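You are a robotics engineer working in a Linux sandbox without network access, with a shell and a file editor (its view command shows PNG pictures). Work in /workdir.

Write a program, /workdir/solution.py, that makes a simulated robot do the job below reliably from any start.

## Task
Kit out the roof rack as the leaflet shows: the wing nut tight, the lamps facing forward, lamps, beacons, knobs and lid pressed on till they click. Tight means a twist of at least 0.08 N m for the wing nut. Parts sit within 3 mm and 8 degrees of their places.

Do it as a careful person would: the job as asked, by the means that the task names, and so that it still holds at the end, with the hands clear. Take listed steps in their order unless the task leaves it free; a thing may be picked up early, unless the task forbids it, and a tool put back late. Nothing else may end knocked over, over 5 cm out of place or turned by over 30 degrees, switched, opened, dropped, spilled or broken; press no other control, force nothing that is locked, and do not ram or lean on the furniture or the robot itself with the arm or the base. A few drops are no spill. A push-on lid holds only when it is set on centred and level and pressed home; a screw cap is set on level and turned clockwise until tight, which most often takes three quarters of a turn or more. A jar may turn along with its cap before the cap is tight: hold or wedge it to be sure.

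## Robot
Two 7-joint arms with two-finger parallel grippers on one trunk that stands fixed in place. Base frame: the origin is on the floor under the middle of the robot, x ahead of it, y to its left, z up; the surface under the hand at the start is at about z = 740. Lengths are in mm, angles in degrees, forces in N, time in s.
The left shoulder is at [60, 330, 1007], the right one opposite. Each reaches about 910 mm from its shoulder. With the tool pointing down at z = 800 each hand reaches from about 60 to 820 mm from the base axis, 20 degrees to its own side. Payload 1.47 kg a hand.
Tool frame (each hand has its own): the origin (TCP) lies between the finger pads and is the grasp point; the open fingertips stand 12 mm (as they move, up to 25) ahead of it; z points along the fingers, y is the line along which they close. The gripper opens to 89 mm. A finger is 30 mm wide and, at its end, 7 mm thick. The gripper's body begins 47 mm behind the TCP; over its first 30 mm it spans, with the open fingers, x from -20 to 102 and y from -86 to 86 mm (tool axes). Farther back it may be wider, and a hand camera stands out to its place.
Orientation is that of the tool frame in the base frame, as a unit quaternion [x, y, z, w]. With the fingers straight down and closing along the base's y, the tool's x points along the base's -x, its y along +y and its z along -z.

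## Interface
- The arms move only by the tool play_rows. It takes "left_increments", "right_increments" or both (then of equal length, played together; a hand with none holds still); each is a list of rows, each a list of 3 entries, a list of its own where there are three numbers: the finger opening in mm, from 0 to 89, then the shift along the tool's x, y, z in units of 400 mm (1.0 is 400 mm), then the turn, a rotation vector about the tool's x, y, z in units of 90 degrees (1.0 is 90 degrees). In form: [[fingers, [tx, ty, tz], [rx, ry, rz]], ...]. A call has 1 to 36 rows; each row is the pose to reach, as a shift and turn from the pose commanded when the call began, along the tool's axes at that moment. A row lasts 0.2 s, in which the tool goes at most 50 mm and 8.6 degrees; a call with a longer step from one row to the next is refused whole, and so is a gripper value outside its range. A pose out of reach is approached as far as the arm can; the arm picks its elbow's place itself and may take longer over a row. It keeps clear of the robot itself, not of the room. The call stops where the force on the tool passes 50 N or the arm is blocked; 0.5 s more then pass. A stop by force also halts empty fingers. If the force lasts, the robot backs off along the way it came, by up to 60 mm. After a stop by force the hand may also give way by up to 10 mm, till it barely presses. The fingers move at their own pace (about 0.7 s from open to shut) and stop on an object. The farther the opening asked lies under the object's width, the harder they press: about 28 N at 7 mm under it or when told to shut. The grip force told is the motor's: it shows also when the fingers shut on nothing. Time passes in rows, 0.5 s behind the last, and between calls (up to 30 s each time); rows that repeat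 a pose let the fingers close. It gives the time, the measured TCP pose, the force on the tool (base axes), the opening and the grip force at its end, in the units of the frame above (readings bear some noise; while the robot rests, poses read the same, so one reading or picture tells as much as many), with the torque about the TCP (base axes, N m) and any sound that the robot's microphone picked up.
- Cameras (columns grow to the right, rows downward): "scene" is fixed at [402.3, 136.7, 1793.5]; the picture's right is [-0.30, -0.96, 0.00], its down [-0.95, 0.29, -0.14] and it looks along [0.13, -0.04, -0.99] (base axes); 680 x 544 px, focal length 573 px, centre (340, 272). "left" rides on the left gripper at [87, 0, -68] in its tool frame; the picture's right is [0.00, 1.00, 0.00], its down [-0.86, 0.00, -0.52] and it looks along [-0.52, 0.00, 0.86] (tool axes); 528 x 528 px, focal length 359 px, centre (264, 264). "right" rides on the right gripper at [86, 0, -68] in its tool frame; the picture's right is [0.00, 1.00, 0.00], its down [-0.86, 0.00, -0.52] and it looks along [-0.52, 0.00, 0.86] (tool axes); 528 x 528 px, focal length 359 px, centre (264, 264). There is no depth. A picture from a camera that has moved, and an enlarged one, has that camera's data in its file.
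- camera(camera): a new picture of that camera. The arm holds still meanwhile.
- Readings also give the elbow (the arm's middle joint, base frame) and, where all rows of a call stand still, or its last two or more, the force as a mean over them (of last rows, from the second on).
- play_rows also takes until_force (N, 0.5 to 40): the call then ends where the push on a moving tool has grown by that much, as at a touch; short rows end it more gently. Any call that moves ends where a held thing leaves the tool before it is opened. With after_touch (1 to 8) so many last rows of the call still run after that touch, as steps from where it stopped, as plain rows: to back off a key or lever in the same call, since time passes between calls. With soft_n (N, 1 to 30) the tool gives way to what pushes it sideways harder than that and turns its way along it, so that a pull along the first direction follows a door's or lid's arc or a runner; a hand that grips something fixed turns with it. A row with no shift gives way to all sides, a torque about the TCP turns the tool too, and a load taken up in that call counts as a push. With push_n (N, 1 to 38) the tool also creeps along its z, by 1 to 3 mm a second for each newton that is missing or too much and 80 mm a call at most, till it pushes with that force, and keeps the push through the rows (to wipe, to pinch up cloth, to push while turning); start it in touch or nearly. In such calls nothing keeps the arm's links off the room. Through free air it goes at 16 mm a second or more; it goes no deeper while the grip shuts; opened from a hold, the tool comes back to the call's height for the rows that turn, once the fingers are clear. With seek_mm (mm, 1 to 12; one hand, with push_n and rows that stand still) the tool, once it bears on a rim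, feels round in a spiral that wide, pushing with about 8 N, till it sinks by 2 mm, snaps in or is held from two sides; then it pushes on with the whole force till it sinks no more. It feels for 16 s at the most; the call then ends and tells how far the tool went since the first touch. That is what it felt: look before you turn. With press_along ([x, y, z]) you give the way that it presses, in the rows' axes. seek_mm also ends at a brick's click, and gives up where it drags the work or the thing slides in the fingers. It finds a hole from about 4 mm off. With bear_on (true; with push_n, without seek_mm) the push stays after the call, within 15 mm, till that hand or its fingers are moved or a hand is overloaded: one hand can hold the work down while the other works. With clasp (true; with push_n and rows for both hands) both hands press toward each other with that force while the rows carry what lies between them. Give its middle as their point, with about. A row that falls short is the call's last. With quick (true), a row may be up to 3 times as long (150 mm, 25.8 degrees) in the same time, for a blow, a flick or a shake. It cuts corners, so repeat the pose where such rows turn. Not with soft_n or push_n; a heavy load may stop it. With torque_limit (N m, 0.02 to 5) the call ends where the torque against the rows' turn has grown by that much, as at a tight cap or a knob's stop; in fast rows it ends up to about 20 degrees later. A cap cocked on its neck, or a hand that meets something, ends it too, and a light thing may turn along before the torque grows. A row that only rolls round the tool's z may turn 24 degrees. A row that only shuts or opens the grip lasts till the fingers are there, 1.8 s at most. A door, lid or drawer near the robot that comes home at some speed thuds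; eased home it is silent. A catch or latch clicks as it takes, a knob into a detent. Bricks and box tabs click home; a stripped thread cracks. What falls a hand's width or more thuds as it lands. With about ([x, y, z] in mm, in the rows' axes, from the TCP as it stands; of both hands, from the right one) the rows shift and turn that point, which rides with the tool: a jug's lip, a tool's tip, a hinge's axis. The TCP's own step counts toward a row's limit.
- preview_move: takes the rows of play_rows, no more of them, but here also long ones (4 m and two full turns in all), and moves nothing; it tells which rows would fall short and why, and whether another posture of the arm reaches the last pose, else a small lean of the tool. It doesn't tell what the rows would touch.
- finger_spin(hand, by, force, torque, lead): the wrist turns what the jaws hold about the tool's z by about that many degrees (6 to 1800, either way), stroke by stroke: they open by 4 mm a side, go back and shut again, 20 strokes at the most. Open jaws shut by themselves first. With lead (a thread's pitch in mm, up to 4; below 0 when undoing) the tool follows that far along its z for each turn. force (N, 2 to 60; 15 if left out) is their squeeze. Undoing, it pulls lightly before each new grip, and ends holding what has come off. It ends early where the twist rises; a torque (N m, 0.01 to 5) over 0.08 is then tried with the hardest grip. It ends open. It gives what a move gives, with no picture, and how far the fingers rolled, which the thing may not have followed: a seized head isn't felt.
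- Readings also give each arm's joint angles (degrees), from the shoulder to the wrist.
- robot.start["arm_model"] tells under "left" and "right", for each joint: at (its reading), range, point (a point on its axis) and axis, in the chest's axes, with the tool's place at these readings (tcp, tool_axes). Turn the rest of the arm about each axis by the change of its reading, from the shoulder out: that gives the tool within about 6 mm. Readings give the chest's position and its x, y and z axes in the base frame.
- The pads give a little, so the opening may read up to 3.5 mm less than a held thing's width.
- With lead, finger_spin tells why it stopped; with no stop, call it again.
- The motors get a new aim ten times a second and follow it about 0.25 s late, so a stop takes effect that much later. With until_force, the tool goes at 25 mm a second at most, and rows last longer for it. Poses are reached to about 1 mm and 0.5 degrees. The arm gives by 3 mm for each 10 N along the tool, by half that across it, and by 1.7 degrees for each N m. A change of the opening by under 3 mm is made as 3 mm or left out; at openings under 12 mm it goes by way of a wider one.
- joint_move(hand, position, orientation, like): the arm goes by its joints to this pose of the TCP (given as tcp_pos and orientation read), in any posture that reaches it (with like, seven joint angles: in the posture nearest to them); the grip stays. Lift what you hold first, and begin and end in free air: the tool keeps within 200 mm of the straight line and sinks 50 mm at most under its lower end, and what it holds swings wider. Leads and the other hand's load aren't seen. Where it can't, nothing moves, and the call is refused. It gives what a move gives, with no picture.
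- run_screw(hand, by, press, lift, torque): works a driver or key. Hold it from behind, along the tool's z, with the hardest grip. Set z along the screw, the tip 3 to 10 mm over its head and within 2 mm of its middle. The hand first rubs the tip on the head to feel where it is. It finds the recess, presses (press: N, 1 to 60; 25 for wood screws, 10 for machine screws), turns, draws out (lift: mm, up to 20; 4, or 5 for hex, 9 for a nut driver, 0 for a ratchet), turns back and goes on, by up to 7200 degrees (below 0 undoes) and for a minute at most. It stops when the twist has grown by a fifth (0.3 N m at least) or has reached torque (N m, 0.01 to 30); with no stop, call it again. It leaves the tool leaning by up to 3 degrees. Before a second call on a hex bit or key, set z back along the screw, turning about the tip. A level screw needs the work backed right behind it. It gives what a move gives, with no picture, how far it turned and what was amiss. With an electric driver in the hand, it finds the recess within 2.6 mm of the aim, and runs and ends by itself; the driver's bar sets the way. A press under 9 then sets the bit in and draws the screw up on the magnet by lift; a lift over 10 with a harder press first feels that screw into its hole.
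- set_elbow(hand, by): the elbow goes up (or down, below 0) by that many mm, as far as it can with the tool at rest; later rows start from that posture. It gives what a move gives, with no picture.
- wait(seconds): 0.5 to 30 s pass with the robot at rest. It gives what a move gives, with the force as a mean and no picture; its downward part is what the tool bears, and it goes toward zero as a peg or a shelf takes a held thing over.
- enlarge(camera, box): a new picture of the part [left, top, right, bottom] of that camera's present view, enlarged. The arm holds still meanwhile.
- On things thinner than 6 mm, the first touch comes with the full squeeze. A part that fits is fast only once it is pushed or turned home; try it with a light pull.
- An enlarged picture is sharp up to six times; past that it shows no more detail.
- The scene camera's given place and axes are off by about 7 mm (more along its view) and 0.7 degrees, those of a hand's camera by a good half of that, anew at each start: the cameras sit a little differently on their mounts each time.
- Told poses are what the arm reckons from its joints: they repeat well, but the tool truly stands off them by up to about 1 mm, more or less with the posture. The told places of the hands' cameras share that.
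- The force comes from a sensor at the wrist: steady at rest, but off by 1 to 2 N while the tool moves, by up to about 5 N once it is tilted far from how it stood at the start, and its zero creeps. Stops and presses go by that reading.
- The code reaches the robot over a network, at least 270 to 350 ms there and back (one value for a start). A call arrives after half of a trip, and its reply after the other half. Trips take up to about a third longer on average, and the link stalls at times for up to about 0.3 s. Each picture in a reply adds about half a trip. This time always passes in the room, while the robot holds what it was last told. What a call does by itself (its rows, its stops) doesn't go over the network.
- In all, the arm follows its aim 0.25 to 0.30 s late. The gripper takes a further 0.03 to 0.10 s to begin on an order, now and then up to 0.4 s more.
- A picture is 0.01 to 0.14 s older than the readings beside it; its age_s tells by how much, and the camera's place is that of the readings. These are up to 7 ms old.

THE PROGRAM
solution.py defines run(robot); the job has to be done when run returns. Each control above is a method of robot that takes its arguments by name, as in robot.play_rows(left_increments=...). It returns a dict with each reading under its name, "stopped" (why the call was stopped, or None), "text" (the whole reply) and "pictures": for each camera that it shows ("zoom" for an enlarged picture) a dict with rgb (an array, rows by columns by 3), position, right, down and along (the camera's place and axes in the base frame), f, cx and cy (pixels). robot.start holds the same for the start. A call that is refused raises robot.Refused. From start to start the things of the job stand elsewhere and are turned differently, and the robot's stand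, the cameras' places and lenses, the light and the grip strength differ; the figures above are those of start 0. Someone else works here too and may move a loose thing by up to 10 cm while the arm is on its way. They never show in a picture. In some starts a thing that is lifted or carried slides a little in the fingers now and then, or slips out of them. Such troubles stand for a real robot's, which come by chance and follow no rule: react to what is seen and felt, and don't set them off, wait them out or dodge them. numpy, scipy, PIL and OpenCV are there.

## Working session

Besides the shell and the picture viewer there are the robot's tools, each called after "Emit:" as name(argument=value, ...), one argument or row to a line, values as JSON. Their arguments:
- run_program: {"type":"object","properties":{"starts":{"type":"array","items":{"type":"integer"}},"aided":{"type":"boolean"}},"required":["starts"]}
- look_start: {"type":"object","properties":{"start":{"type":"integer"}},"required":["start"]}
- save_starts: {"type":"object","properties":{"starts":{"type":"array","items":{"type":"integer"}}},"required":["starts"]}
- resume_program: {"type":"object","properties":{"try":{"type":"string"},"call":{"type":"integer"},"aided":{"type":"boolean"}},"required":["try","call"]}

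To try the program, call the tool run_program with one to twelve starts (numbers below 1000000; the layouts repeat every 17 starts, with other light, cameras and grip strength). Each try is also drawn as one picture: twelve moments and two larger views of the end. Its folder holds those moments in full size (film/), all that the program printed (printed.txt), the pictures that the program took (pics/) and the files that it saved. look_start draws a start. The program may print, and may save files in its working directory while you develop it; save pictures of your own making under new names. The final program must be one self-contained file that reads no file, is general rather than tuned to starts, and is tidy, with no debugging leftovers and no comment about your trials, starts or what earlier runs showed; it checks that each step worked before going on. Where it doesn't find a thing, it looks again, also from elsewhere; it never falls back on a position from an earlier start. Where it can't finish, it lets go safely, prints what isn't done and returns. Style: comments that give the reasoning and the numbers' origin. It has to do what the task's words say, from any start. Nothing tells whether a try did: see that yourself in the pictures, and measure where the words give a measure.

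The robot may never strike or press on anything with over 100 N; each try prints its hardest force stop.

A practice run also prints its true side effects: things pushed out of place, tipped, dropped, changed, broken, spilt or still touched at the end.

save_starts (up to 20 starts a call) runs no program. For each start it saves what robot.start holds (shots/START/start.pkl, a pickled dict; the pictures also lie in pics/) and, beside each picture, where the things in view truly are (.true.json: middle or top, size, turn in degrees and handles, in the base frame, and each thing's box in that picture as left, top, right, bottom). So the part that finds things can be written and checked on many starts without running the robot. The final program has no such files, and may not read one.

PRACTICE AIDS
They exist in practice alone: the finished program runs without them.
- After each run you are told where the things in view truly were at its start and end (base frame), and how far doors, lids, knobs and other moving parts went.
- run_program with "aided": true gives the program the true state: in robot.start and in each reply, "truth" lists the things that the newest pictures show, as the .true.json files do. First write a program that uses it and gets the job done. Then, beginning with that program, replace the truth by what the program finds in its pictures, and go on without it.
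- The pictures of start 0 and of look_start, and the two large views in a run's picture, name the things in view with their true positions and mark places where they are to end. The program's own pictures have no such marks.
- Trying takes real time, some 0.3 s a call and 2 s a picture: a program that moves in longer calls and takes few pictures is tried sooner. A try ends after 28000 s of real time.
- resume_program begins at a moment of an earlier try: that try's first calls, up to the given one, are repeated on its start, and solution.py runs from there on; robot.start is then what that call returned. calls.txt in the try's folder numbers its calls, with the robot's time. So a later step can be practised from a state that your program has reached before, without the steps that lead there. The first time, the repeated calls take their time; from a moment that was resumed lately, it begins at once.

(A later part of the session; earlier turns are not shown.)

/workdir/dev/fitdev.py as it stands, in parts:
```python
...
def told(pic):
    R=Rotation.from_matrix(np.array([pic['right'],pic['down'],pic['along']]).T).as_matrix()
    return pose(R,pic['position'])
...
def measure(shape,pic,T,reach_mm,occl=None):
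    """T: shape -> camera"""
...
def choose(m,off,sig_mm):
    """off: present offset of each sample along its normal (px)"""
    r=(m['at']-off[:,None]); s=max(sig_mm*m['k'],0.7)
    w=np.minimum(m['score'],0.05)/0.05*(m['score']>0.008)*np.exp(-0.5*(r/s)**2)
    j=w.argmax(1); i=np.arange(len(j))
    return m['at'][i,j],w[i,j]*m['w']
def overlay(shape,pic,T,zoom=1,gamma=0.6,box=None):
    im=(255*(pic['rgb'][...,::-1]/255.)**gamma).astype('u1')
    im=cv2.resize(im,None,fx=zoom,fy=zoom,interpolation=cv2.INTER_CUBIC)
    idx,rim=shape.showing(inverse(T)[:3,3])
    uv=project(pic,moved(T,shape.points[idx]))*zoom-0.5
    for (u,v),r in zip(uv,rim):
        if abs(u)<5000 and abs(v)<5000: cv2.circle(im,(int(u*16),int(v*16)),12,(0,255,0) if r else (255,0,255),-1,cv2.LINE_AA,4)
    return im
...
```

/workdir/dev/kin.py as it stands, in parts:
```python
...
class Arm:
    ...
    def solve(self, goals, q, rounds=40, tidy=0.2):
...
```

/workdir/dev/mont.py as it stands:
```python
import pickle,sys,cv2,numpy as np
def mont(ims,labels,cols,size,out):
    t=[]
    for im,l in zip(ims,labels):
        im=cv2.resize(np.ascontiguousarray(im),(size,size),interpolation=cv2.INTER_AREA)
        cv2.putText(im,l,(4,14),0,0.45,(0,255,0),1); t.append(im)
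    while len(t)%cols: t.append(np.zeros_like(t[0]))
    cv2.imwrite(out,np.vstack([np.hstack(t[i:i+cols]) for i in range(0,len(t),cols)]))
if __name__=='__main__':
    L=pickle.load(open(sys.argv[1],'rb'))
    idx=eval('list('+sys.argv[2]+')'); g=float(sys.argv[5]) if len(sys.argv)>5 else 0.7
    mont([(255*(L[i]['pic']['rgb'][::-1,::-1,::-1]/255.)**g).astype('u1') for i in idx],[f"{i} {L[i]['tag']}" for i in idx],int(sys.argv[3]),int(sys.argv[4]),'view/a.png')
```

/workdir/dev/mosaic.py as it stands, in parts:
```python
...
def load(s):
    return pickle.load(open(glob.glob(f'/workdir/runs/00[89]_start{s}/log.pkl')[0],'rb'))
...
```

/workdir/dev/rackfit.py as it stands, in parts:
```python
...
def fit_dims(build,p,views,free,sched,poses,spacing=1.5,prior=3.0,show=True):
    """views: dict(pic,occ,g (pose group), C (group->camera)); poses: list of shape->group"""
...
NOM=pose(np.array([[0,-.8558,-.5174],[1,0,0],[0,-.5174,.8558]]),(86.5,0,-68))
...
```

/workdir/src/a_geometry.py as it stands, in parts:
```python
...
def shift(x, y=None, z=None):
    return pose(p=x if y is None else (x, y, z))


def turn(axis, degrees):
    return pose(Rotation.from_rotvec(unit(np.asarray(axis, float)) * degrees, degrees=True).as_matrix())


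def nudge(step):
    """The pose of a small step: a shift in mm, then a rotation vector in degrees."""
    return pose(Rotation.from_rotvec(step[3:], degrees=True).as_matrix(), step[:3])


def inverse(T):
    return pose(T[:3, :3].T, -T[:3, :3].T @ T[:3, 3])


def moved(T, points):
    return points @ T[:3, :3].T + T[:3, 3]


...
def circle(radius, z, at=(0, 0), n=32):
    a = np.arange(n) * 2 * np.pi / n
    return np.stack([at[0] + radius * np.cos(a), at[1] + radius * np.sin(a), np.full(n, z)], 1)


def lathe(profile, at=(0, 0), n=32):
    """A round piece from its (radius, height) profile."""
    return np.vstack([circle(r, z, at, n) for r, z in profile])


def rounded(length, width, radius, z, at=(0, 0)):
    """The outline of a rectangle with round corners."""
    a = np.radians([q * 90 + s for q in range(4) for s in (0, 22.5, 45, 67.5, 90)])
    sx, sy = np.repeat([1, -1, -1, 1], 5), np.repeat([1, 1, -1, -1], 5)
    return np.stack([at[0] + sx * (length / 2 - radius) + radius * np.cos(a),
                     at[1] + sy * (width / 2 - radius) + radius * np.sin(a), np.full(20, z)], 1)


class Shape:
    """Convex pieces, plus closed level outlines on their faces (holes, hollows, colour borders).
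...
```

View /workdir/view/a.png

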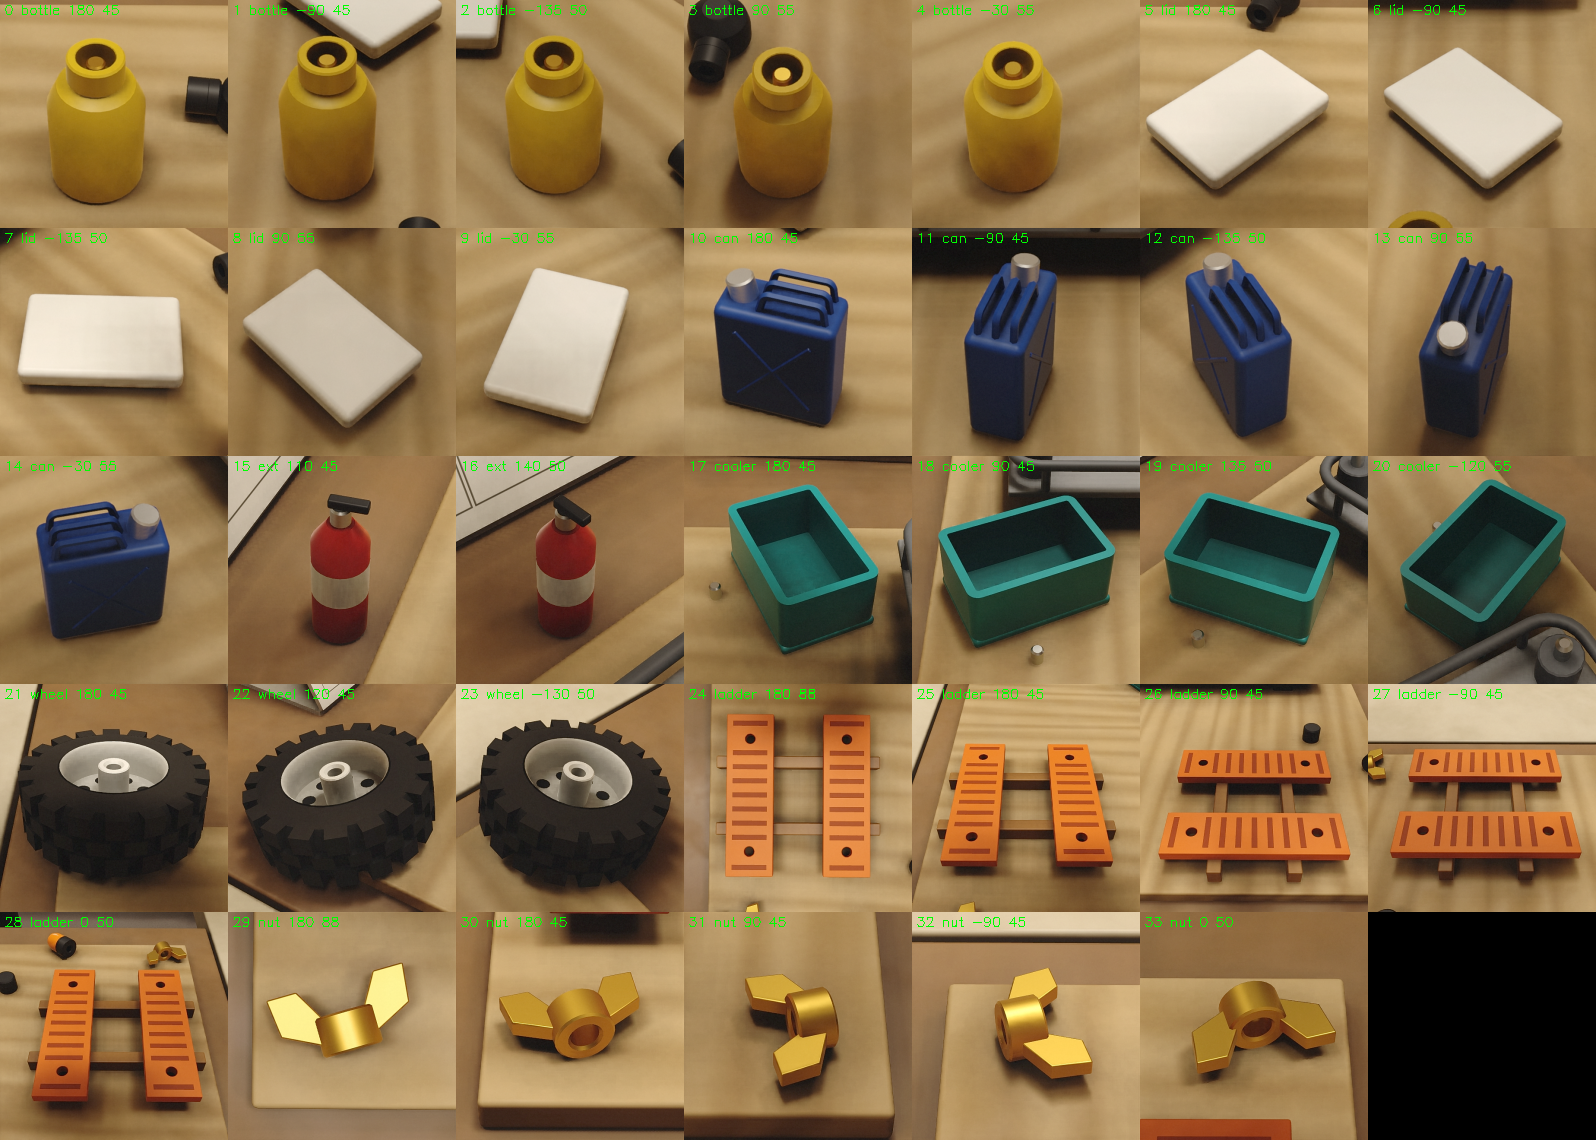

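```bash
cd /workdir && export OMP_NUM_THREADS=1 OPENBLAS_NUM_THREADS=1 && cat > dev/partfit.py <<'EOF'
from rackfit import *
import rackfit
NOM[:3,:3]=Rotation.from_matrix(NOM[:3,:3]).as_matrix()
FIX={'left':nudge(np.array([1.52,0.25,3.03,0.11,-0.07,-0.37])),'right':nudge(np.array([-3.45,4.4,-2.12,0.68,-0.06,-0.22]))}
L4=pickle.load(open('/workdir/runs/004_start0/log.pkl','rb')); L11=pickle.load(open('/workdir/runs/011_start0/log.pkl','rb'))
def V(ls): return [dict(pic=l['pic'],g=0,C=inverse(told(l['pic'])@FIX[l['h']])) for l in ls]
def tag(L,t): return [l for l in L if l['tag'].split()[0]==t]
def cyl(r,z0,z1,c=0.4,at=(0,0),n=32): return lathe([(r-c,z0),(r,z0+c),(r,z1-c),(r-c,z1)],at,n)
def rbox(l,w,r,z0,z1,c): return np.vstack([rounded(l-2*k*c,w-2*k*c,max(r-k*c,.2),z) for k,z in((1,z0),(.3,z0+.3*c),(0,z0+c),(0,z1-c),(.3,z1-.3*c),(1,z1))])
class A:
    def __init__(s,p): s.__dict__.update(p)
def knob(p):
    p=A(p); return [cyl(p.r,0,p.h,p.c)],[(circle(p.hr,0),-Z)]
def beacon(p):
    p=A(p); return [lathe([(p.r,0),(p.r,p.h)]),lathe([(p.r1,p.h),(p.r2,p.h2),(p.r3,p.h3)])],[]
def lamp(p):
    p=A(p); head=moved(shift(0,0,p.hz)@turn(Y,90),lathe([(p.r0,p.x0),(p.r1,p.x1),(p.r2,p.x2)]))
    return [lathe([(p.r,0),(p.r,p.h)]),head],[]
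def nut(p):
    p=A(p); w=[(p.a0,p.b0),(p.a1,p.b1),(p.a2,p.b2),(p.a3,p.b3),(p.a4,p.b4)]
    return [lathe([(p.r,0),(p.r,p.h)])]+[np.array([(s*a,y,b) for a,b in w for y in(-p.t,p.t)]) for s in(1,-1)],[(circle(p.hr,0),-Z),(circle(p.hr2,p.h),Z)]
def can(p):
    p=A(p); return [rbox(p.l,p.w,p.r,0,p.h,p.c),lathe([(p.cr,p.h),(p.cr,p.ch)],(p.cx,0),16),np.array([(x,y,z) for x,z in((p.a0,p.h),(p.a1,p.hh),(p.a2,p.hh),(p.a3,p.h)) for y in(-p.hw,p.hw)])],[]
def bottle(p):
    p=A(p); return [lathe([(p.r-1,0),(p.r,1),(p.r,p.h),(p.r1,p.h1)]),lathe([(p.r2,p.h1),(p.r2,p.h2)])],[(circle(p.r3,p.h2),Z)]
def ext(p):
    p=A(p); return [lathe([(p.r,0),(p.r,p.b0)]),lathe([(p.r,p.b0),(p.r,p.b1)]),lathe([(p.r,p.b1),(p.r,p.h),(p.r1,p.h1)]),lathe([(p.r2,p.h1),(p.r2,p.h2)],n=16),box((p.x0,p.x1),(-p.w,p.w),(p.h2,p.h3))],[]
def cooler(p):
    p=A(p); return [np.vstack([rounded(p.l,p.w,p.r,z) for z in(0,p.h)])],[(rounded(p.il,p.iw,.3,p.h),Z)]
def lid(p):
    p=A(p); return [rbox(p.l,p.w,p.r,p.z0,p.h,p.c)],[]
def wheel(p):
    p=A(p); return [lathe([(p.r-2,0),(p.r,2),(p.r,p.h-2),(p.r-2,p.h)],n=48)],[(circle(p.wr,p.wh,n=48),Z),(circle(p.br,p.bh),Z),(circle(p.hr,p.bh),Z)]
def ladder(p):
    p=A(p); return [box((-p.l/2,p.l/2),(-p.w/2,p.w/2),(0,p.h))],[(circle(p.hr,p.h,(s*p.hx,0),16),Z) for s in(1,-1)]
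def at(c,mid,R): return shift(c)@R@shift(-np.array(mid,float))
def lying(az): return turn(Z,az)@turn(Y,90)
JOBS=dict(
 knob=(knob,dict(r=7,h=12,c=.7,hr=3.6),V(tag(L4,'knobup')),[at((415,66,746),(0,0,6),turn(X,180))]),
 beacon=(beacon,dict(r=8,h=9,r1=7.3,r2=7,h2=17,r3=4.5,h3=22),V(tag(L4,'beacon')),[at((453,267,757),(0,0,11),lying(a)) for a in range(0,360,15)]+[at((468,-67,757),(0,0,11),lying(a)) for a in range(0,360,15)]),
 lamp=(lamp,dict(r=7,h=11,hz=21,r0=11,x0=-8,r1=11,x1=3,r2=5,x2=8),V(tag(L4,'lamp')),[at((432,-100,748),(0,0,16),turn(Z,a)@turn(Y,-90)) for a in range(0,360,10)]),
 nut=(nut,dict(r=6.5,h=8,hr=3.5,hr2=3,t=1.5,a0=6,b0=2,a1=13,b1=6.5,a2=16,b2=15,a3=10,b3=15,a4=5.5,b4=8),V(tag(L4,'nut')+tag(L11,'nut')),[at((463,354,755),(0,0,8),turn(Z,a)@turn(X,90)) for a in range(0,360,10)]),
 can=(can,dict(l=35,w=17,r=2,h=39,c=2,cr=3.7,ch=47,cx=11,a0=-16,a1=-13,a2=1,a3=4,hh=45,hw=6),V(tag(L11,'can')),[at((589,-71,772.5),(0,0,23.5),turn(Z,a)) for a in(72,252)]),
 bottle=(bottle,dict(r=13.5,h=32,r1=8,h1=39,r2=7.5,h2=47,r3=5),V(tag(L11,'bottle')),[shift(688,-161,749)]),
 ext=(ext,dict(r=7.5,b0=13,b1=24,h=32,r1=3.5,h1=38,r2=2.5,h2=43,h3=46,x0=-3,x1=7,w=1.5),V(tag(L11,'ext')),[shift(786,24,740)@turn(Z,a) for a in range(0,360,15)]),
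 cooler=(cooler,dict(l=53,w=35,r=3,h=26,il=48,iw=30),V(tag(L11,'cooler')+tag(L4,'cooler')),[shift(736,189,749)@turn(Z,-156)]),
 lid=(lid,dict(l=55,w=37,r=2,z0=5,h=12,c=2),V(tag(L11,'lid')),[shift(698,-84,749)@turn(Z,-47)]),
 wheel=(wheel,dict(r=41,h=30,wr=24,wh=30,br=6,bh=30,hr=3.5),V(tag(L11,'wheel')+tag(L4,'wheel')[1:]),[at((780,351,762),(0,0,15),turn(Z,a)@turn(Y,t)) for a in range(0,360,30) for t in(0,6,12)]),
 ladder=(ladder,dict(l=104,w=30,h=6,hr=3.3,hx=36),V(tag(L11,'ladder')),[shift(547,345,759)]),
)
def support(S,views,T,r=1.5):
    s=[]
    for v in views:
        m=measure(S,v['pic'],v['C']@T,r)
        if m is None: s.append(0); continue
        s.append(choose(m,np.zeros(len(m['uv'])),r/2)[1].sum()/m['w'].sum())
    return np.mean(s)
def recentre(S,views,T):
    for v in views:
        for r in(1.0,.5):
            m=measure(S,v['pic'],v['C']@T,r); x=np.zeros(2)
            for s in(r/2,r/3,r/4):
                a,w=choose(m,m['nrm']@x,s); x=np.linalg.solve(m['nrm'].T@(m['nrm']*w[:,None])+1e-2*np.eye(2),m['nrm'].T@(w*a))
            v['C']=nudge(np.r_[x/m['k'],0,0,0,0])@v['C']
if __name__=='__main__':
    ims=[]
    for n in sys.argv[1:]:
        b,p,views,T=JOBS[n]; S=Shape(*b(p),spacing=1)
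        T=max(T,key=lambda T:support(S,views,T))
        p,(T,),S=fit_dims(b,p,views,[],[(3,1,0),(2,.6,0)],[T],1,show=False)
        for r,s in((1.5,.5),(1.2,.4),(1,.3),(.8,.2),(.6,.2),(.5,.15)):
            recentre(S,views,T)
            p,(T,),S=fit_dims(b,p,views,list(p),[(r,s,1)],[T],1,prior=3,show=False)
        print(n,round(support(S,views,T,.5),2),{k:round(v,1) for k,v in p.items()},T[:3,3],T[:3,2])
        ims+=[cv2.resize(overlay(S,v['pic'],v['C']@T),(396,396),interpolation=cv2.INTER_AREA) for v in (views*4)[:4]]
    cv2.imwrite('/workdir/view/a.png',np.vstack([np.hstack(ims[i:i+4]) for i in range(0,len(ims),4)]))
EOF
cd dev && time python3 partfit.py knob beacon lamp nut
```

```text
knob 0.97 {'r': 7.0, 'h': 12.4, 'c': 0.3, 'hr': 3.6} [416.79  65.95 753.34] [ 0. -0. -1.]
beacon 0.95 {'r': 7.9, 'h': 9.0, 'r1': 7.5, 'r2': 7.5, 'h2': 16.9, 'r3': 6.0, 'h3': 20.9} [461.79 275.25 758.81] [-0.66 -0.74 -0.06]
lamp 0.85 {'r': 6.0, 'h': 10.1, 'hz': 21.0, 'r0': 11.2, 'x0': -7.7, 'r1': 10.0, 'x1': 4.0, 'r2': 5.0, 'x2': 8.1} [ 436.16 -115.16  748.07] [-0.27  0.96  0.01]
nut 0.89 {'r': 7.0, 'h': 8.6, 'hr': 4.1, 'hr2': 3.3, 't': 2.0, 'a0': 5.8, 'b0': 2.3, 'a1': 14.9, 'b1': 6.9, 'a2': 15.9, 'b2': 15.7, 'a3': 9.2, 'b3': 15.7, 'a4': 5.1, 'b4': 8.5} [457.34 351.72 756.35] [ 0.96  0.28 -0.02]
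real	0m2.396s
user	0m2.266s
sys	0m0.101s
```

View /workdir/view/a.png

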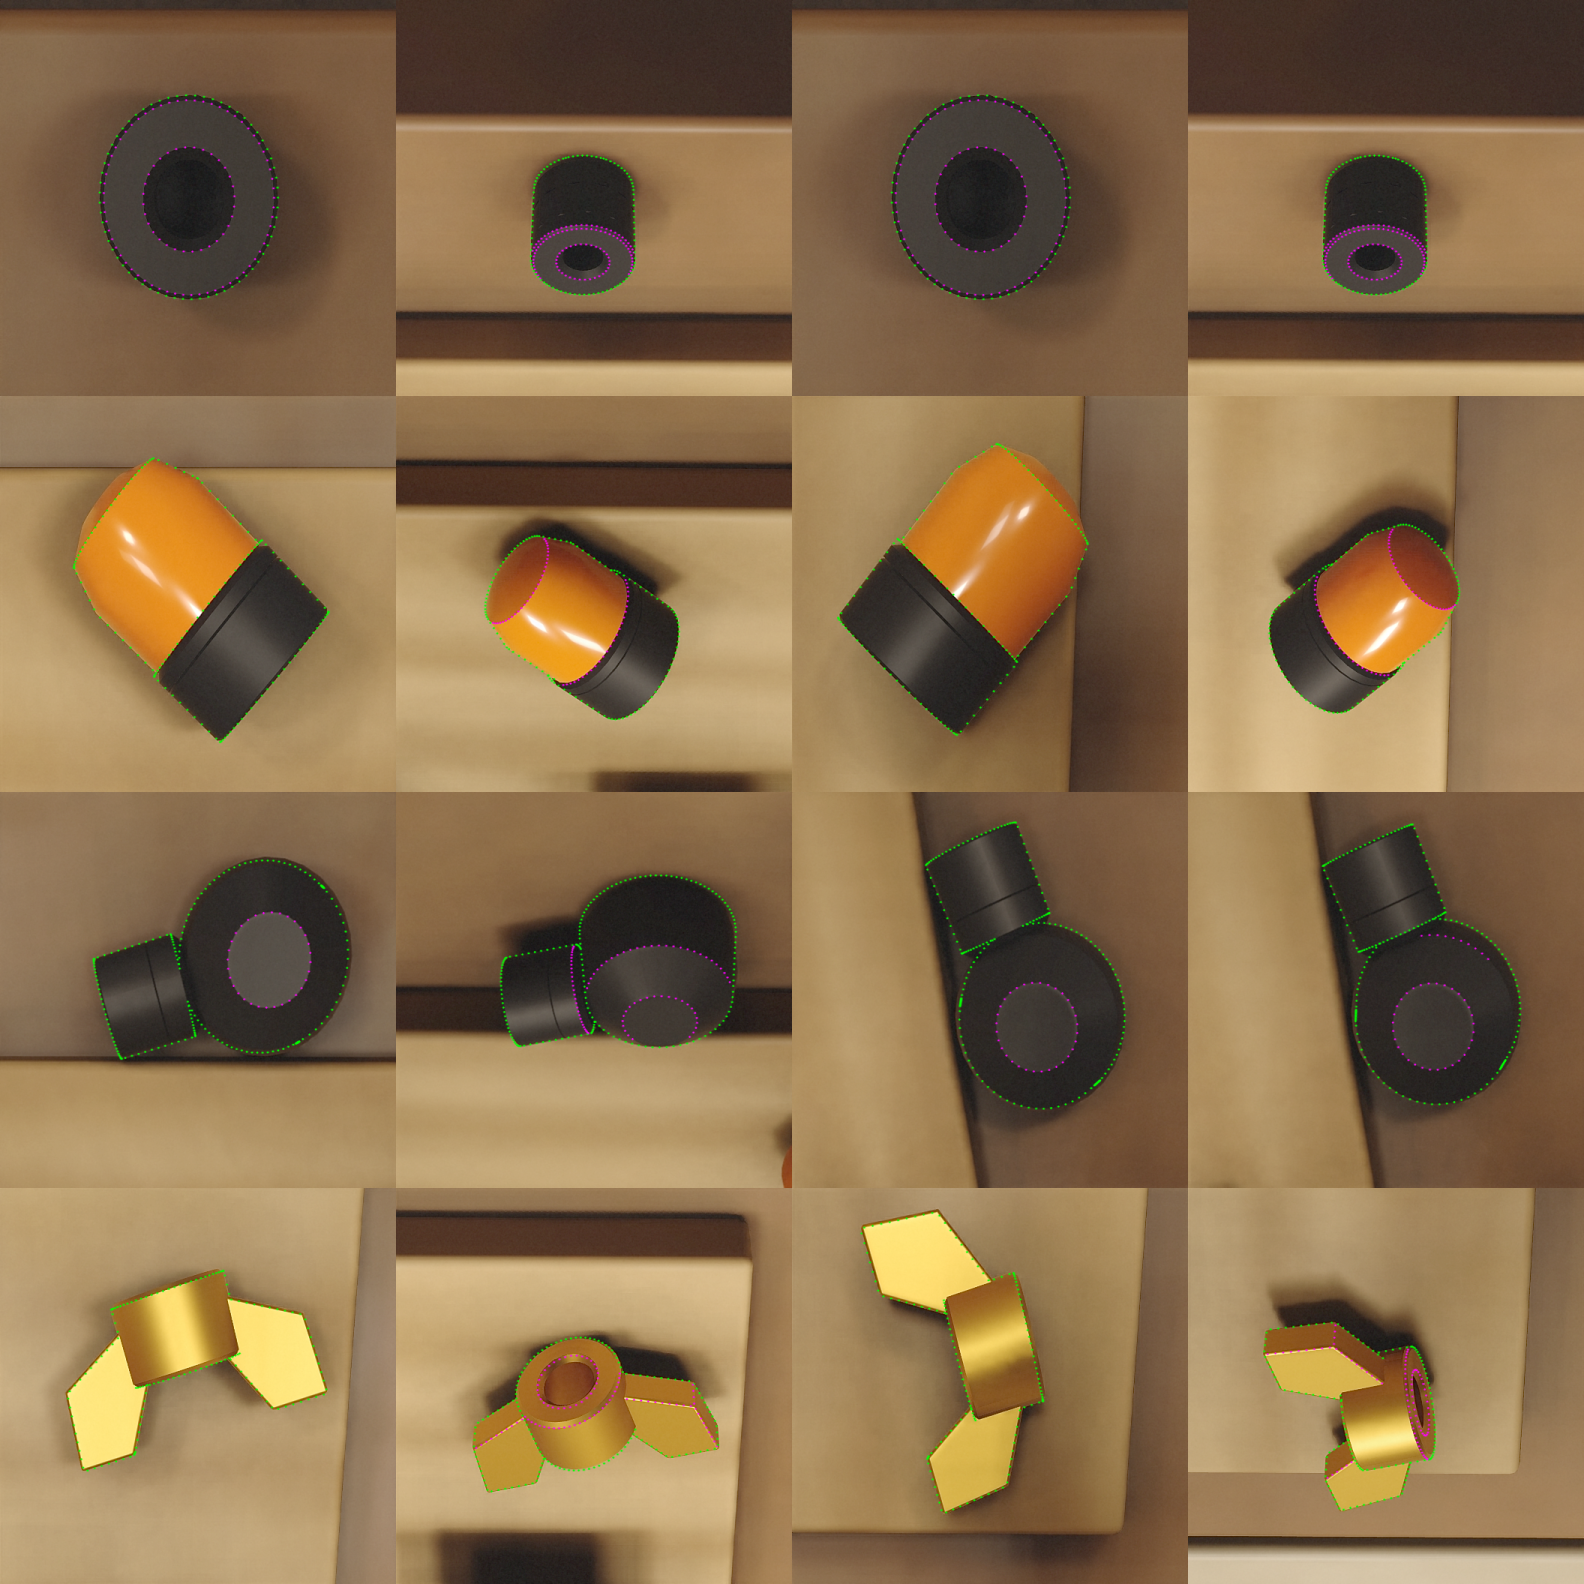

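```bash
cd /workdir/dev && export OMP_NUM_THREADS=1 OPENBLAS_NUM_THREADS=1 && time python3 partfit.py can bottle ext cooler lid wheel ladder && python3 -c "
import cv2,numpy as np
a=cv2.imread('../view/a.png'); t=[a[i*396:(i+1)*396,:792] for i in range(7)]; t.append(a[5*396:6*396,792:])
cv2.imwrite('../view/a.png',np.vstack([np.hstack(t[i:i+2]) for i in range(0,8,2)]))"
```

```text
can 0.79 {'l': 34.8, 'w': 16.8, 'r': 2.2, 'h': 36.6, 'c': 0.0, 'cr': 4.1, 'ch': 43.7, 'cx': 11.4, 'a0': -14.8, 'a1': -13.7, 'a2': 2.1, 'a3': 4.6, 'hh': 44.0, 'hw': 6.1} [589.01 -70.1  751.68] [ 0. -0.  1.]
bottle 0.78 {'r': 14.0, 'h': 30.0, 'r1': 7.4, 'h1': 39.1, 'r2': 8.0, 'h2': 46.2, 'r3': 5.4} [ 687.86 -159.92  750.14] [0. 0. 1.]
ext 0.8 {'r': 7.6, 'b0': 13.7, 'b1': 24.8, 'h': 31.0, 'r1': 2.8, 'h1': 37.7, 'r2': 2.6, 'h2': 42.6, 'h3': 45.7, 'x0': -3.1, 'x1': 6.8, 'w': -0.0} [788.32  24.46 740.69] [-0. -0.  1.]
cooler 0.97 {'l': 53.9, 'w': 35.9, 'r': 4.0, 'h': 24.6, 'il': 47.8, 'iw': 29.8} [737.7  189.76 752.43] [-0. -0.  1.]
lid 0.92 {'l': 55.0, 'w': 36.8, 'r': 2.7, 'z0': 6.0, 'h': 10.9, 'c': -0.0} [697.93 -82.76 748.71] [-0.01 -0.01  1.  ]
wheel 0.39 {'r': 41.9, 'h': 30.6, 'wr': 24.4, 'wh': 30.7, 'br': 6.1, 'bh': 30.8, 'hr': 3.7} [776.77 349.85 747.81] [0.24 0.04 0.97]
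ladder 0.89 {'l': 104.0, 'w': 29.3, 'h': 5.7, 'hr': 3.3, 'hx': 36.0} [548.46 346.26 760.04] [-0.   -0.01  1.  ]
real	0m4.088s
user	0m3.986s
sys	0m0.112s
```

View /workdir/view/a.png

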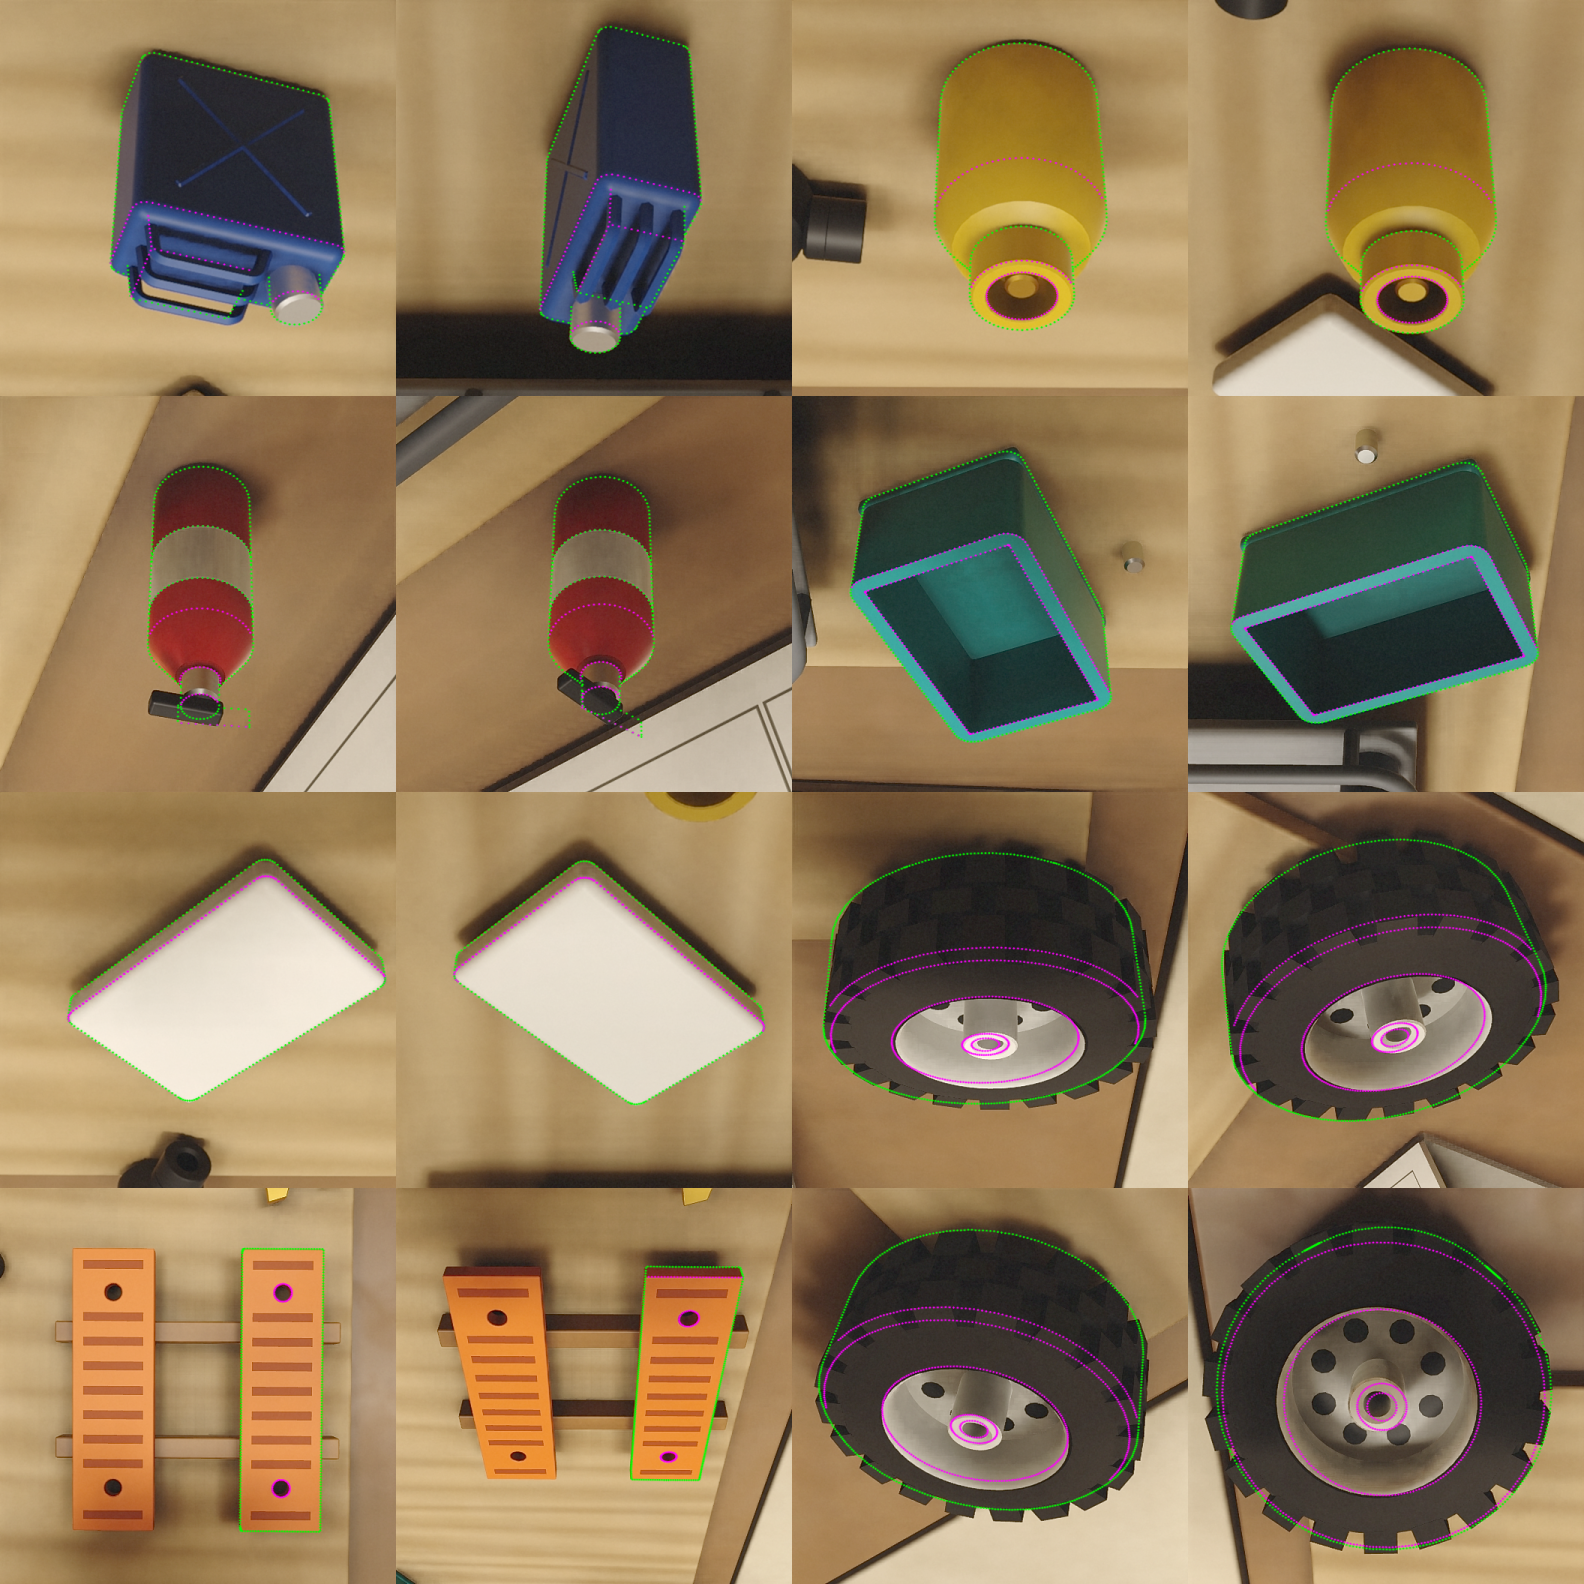

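```bash
cd /workdir/dev && export OMP_NUM_THREADS=1 OPENBLAS_NUM_THREADS=1 && cat > pf2.py <<'EOF'
from partfit import *
def wheel(p):
    p=A(p); return [lathe([(p.r,0),(p.r,p.h)],n=48)],[(circle(p.wr,p.h+.01,n=48),Z),(circle(p.br,p.bh),Z),(circle(p.hr,p.bh),Z)]
def run(n,b,p,views,T,free=None,sched=((1.5,.5),(1.2,.4),(1,.3),(.8,.2),(.6,.2),(.5,.15))):
    S=Shape(*b(p),spacing=1)
    T=max(T,key=lambda T:support(S,views,T))
    p,(T,),S=fit_dims(b,p,views,[],[(3,1,0),(2,.6,0)],[T],1,show=False)
    for r,s in sched:
        recentre(S,views,T)
        p,(T,),S=fit_dims(b,p,views,free or list(p),[(r,s,1)],[T],1,prior=3,show=False)
    print(n,round(support(S,views,T,.5),2),{k:round(v,1) for k,v in p.items()},T[:3,3],T[:3,2])
    return [cv2.resize(overlay(S,v['pic'],v['C']@T),(396,396),interpolation=cv2.INTER_AREA) for v in (views*4)[:4]]
ims=[]
ims+=run('wheel',wheel,dict(r=42,h=30,wr=24,br=6,bh=30.02,hr=3.5),JOBS['wheel'][2],[at((781.5,351.5,763),(0,0,15),turn(Z,a)@turn(Y,t)) for a in range(0,360,15) for t in(9,12,15,18,21)],['r','wr','br','hr'],sched=[(3,1),(2,.7),(1.5,.5),(1,.3),(.7,.2)])
ims+=run('ext',ext,dict(r=7.5,b0=14,b1=25,h=31.5,r1=3,h1=38,r2=2.6,h2=43,h3=46,x0=-3,x1=8,w=1.7),JOBS['ext'][2],[shift(788.3,24.5,740.5)@turn(Z,a) for a in(-174,-170,180)],sched=[(.8,.2),(.6,.2),(.5,.15)])
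def bottle(p):
    p=A(p); return [lathe([(p.r,0),(p.r,p.h),(p.r1,p.h1),(p.r4,p.h4)]),lathe([(p.r2,p.h4),(p.r2,p.h2)])],[(circle(p.r3,p.h2),Z)]
ims+=run('bottle',bottle,dict(r=14,h=31,r1=11,h1=37,r4=7,h4=40,r2=8,h2=47,r3=5.4),JOBS['bottle'][2],[shift(687.9,-159.9,749.5)],sched=[(.8,.2),(.6,.2),(.5,.15)])
def can(p):
    p=A(p); return [rbox(p.l,p.w,2.5,0,p.h,2.5),lathe([(p.cr,p.h),(p.cr,p.ch)],(p.cx,0),16),np.array([(x,y,z) for x,z in((p.a0,p.h),(p.a1,p.hh),(p.a2,p.hh),(p.a3,p.h)) for y in(-p.hw,p.hw)])],[]
ims+=run('can',can,dict(l=35,w=17,h=40,cr=4,ch=46,cx=11.4,a0=-16,a1=-14,a2=3,a3=5,hh=47,hw=5.5),JOBS['can'][2],[shift(589,-70.1,749.5)@turn(Z,a) for a in (72,252)],sched=[(.8,.2),(.6,.2),(.5,.15)])
cv2.imwrite('/workdir/view/a.png',np.vstack([np.hstack(ims[i:i+4]) for i in range(0,len(ims),4)]))
EOF
python3 pf2.py; python3 - <<'EOF'
import json
for s in (0,):
    for t in json.load(open(f'/workdir/shots/{s}/pics/000_scene.true.json')) if False else []: print(t)
import glob
f=glob.glob('/workdir/shots/0/**/*scene.true.json',recursive=True); d=json.load(open(f[0])); print(str(d)[:1500])
EOF
```

```text
wheel 0.57 {'r': 43.1, 'h': 30, 'wr': 24.7, 'br': 7.2, 'bh': 30.0, 'hr': 3.3} [777.74 351.83 748.35] [ 0.23 -0.    0.97]
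ext 0.87 {'r': 7.6, 'b0': 13.8, 'b1': 24.9, 'h': 31.0, 'r1': 2.7, 'h1': 37.6, 'r2': 2.6, 'h2': 42.3, 'h3': 44.4, 'x0': -2.9, 'x1': 7.0, 'w': 1.4} [788.21  24.53 741.9 ] [-0.  0.  1.]
bottle 0.88 {'r': 14.0, 'h': 30.1, 'r1': 11.0, 'h1': 36.9, 'r4': 7.0, 'h4': 39.3, 'r2': 8.0, 'h2': 46.5, 'r3': 5.4} [ 687.89 -159.91  749.94] [-0.  0.  1.]
can 0.74 {'l': 35.0, 'w': 17.0, 'h': 40.3, 'cr': 4.1, 'ch': 45.7, 'cx': 11.4, 'a0': -17.4, 'a1': -13.6, 'a2': 3.1, 'a3': 5.3, 'hh': 46.7, 'hw': 6.0} [588.96 -69.99 748.85] [-0.  0.  1.]
{'time_s': 0.0, 'things': [{'name': 'model jerry can', 'centre': [422.0, -47.0, 763.0], 'size': [35.0, 17.0, 47.0], 'yaw': 66.0, 'tilt': 0, 'foot_top_z': [740.0, 787.0], 'box': [432, 299, 455, 311]}, {'name': 'model jerry can', 'centre': [532.0, -260.0, 763.0], 'size': [35.0, 17.0, 47.0], 'yaw': -6.0, 'tilt': 0, 'foot_top_z': [740.0, 787.0], 'box': [525, 203, 544, 227]}, {'name': 'model jerry can', 'centre': [589.0, -71.0, 772.0], 'size': [35.0, 17.0, 47.0], 'yaw': 72.0, 'tilt': 0, 'foot_top_z': [749.0, 796.0], 'box': [418, 207, 439, 221]}, {'name': 'model cooler', 'centre': [736.0, 189.0, 762.0], 'size': [54.0, 36.0, 26.0], 'yaw': -156.0, 'tilt': 0, 'foot_top_z': [749.0, 775.0], 'box': [255, 163, 288, 199]}, {'name': 'model gas bottle', 'centre': [688.0, -161.0, 772.0], 'size': [27.0, 27.0, 47.0], 'yaw': 32.0, 'tilt': 0, 'foot_top_z': [749.0, 796.0], 'box': [449, 142, 467, 161]}, {'name': 'model fire extinguisher', 'centre': [786.0, 24.0, 763.0], 'size': [15.0, 15.0, 46.0], 'yaw': -174.0, 'tilt': 0, 'foot_top_z': [740.0, 785.0], 'box': [344, 126, 352, 140]}, {'name': 'spare wheel', 'centre': [780.0, 351.0, 762.0], 'size': [84.0, 84.0, 30.0], 'yaw': -158.0, 'tilt': 13, 'foot_top_z': [735.0, 790.0], 'box': [157, 159, 207, 207]}, {'name': 'sand ladder', 'centre':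 [547.0, 345.0, 762.0], 'size': [30.0, 104.0, 6.0], 'yaw': -90.0, 'tilt': 0, 'foot_top_z': [759.0, 765.0], 'box': [202, 272, 232, 331]}, {'name': 'sand ladder', 'centre': [547.0, 283.0, 762.0], 'size': [30.0, 104.0, 6.0
```

View /workdir/view/a.png

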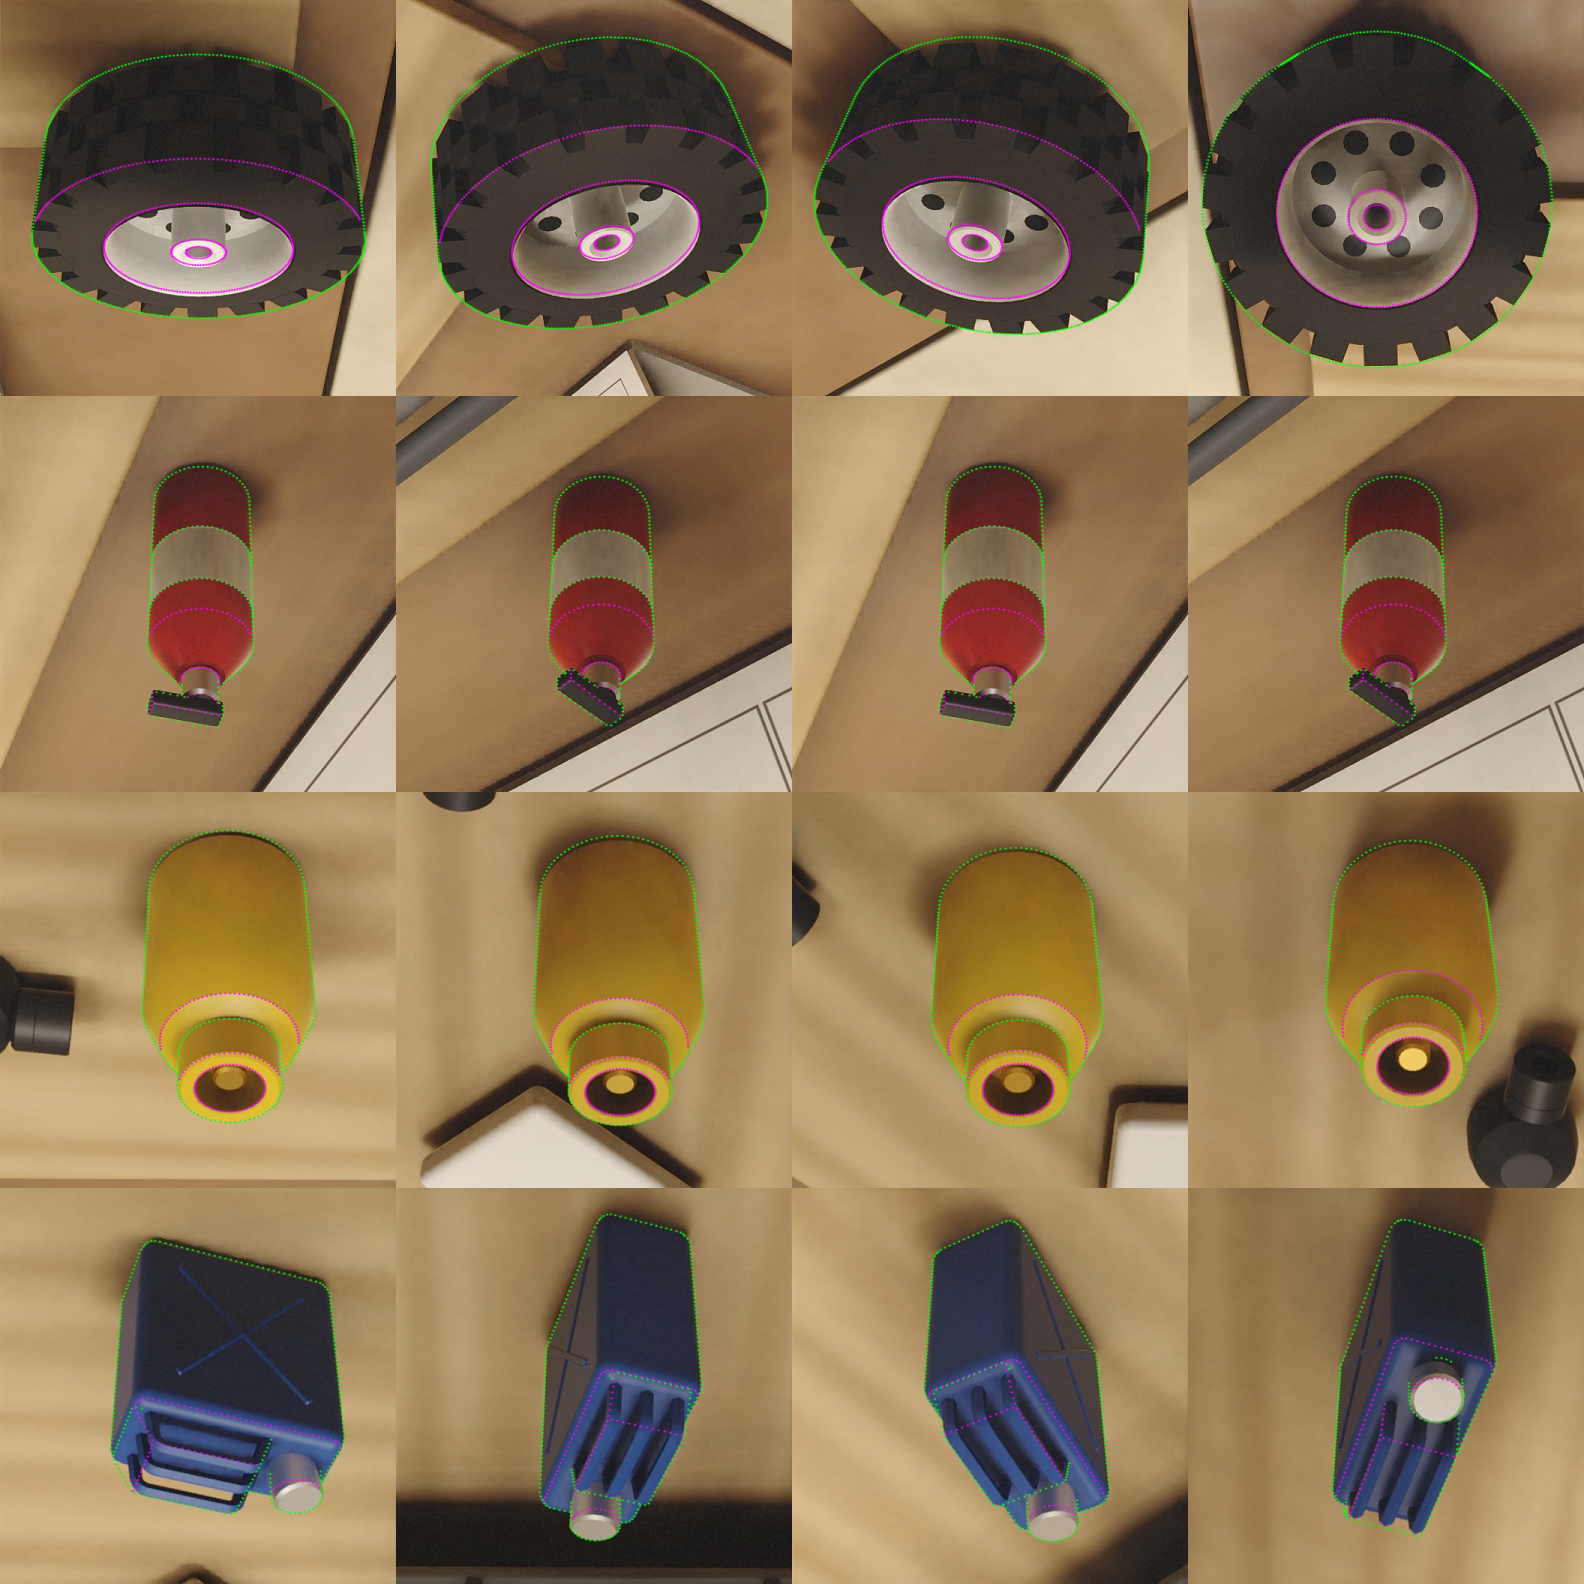

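```bash
cd /workdir && export OMP_NUM_THREADS=1 OPENBLAS_NUM_THREADS=1
python3 -c "
import pickle
L=pickle.load(open('runs/007_start0/log.pkl','rb'))
print([(i,l['h'],l['tag'],l['read'][l['h']+'_finger_gap']) for i,l in enumerate(L) if l['tag'].startswith('own')])
"; python3 dev/mont.py runs/007_start0/log.pkl "[i for i,l in enumerate(L) if l['tag'].startswith('own')][:6]" 3 528 0.45
```

```text
[(22, 'left', 'own 89', 88.8), (23, 'left', 'own 50', 50.0), (24, 'left', 'own 20', 20.0), (34, 'right', 'own 89', 88.8), (35, 'right', 'own 50', 50.0), (36, 'right', 'own 20', 20.0)]
```

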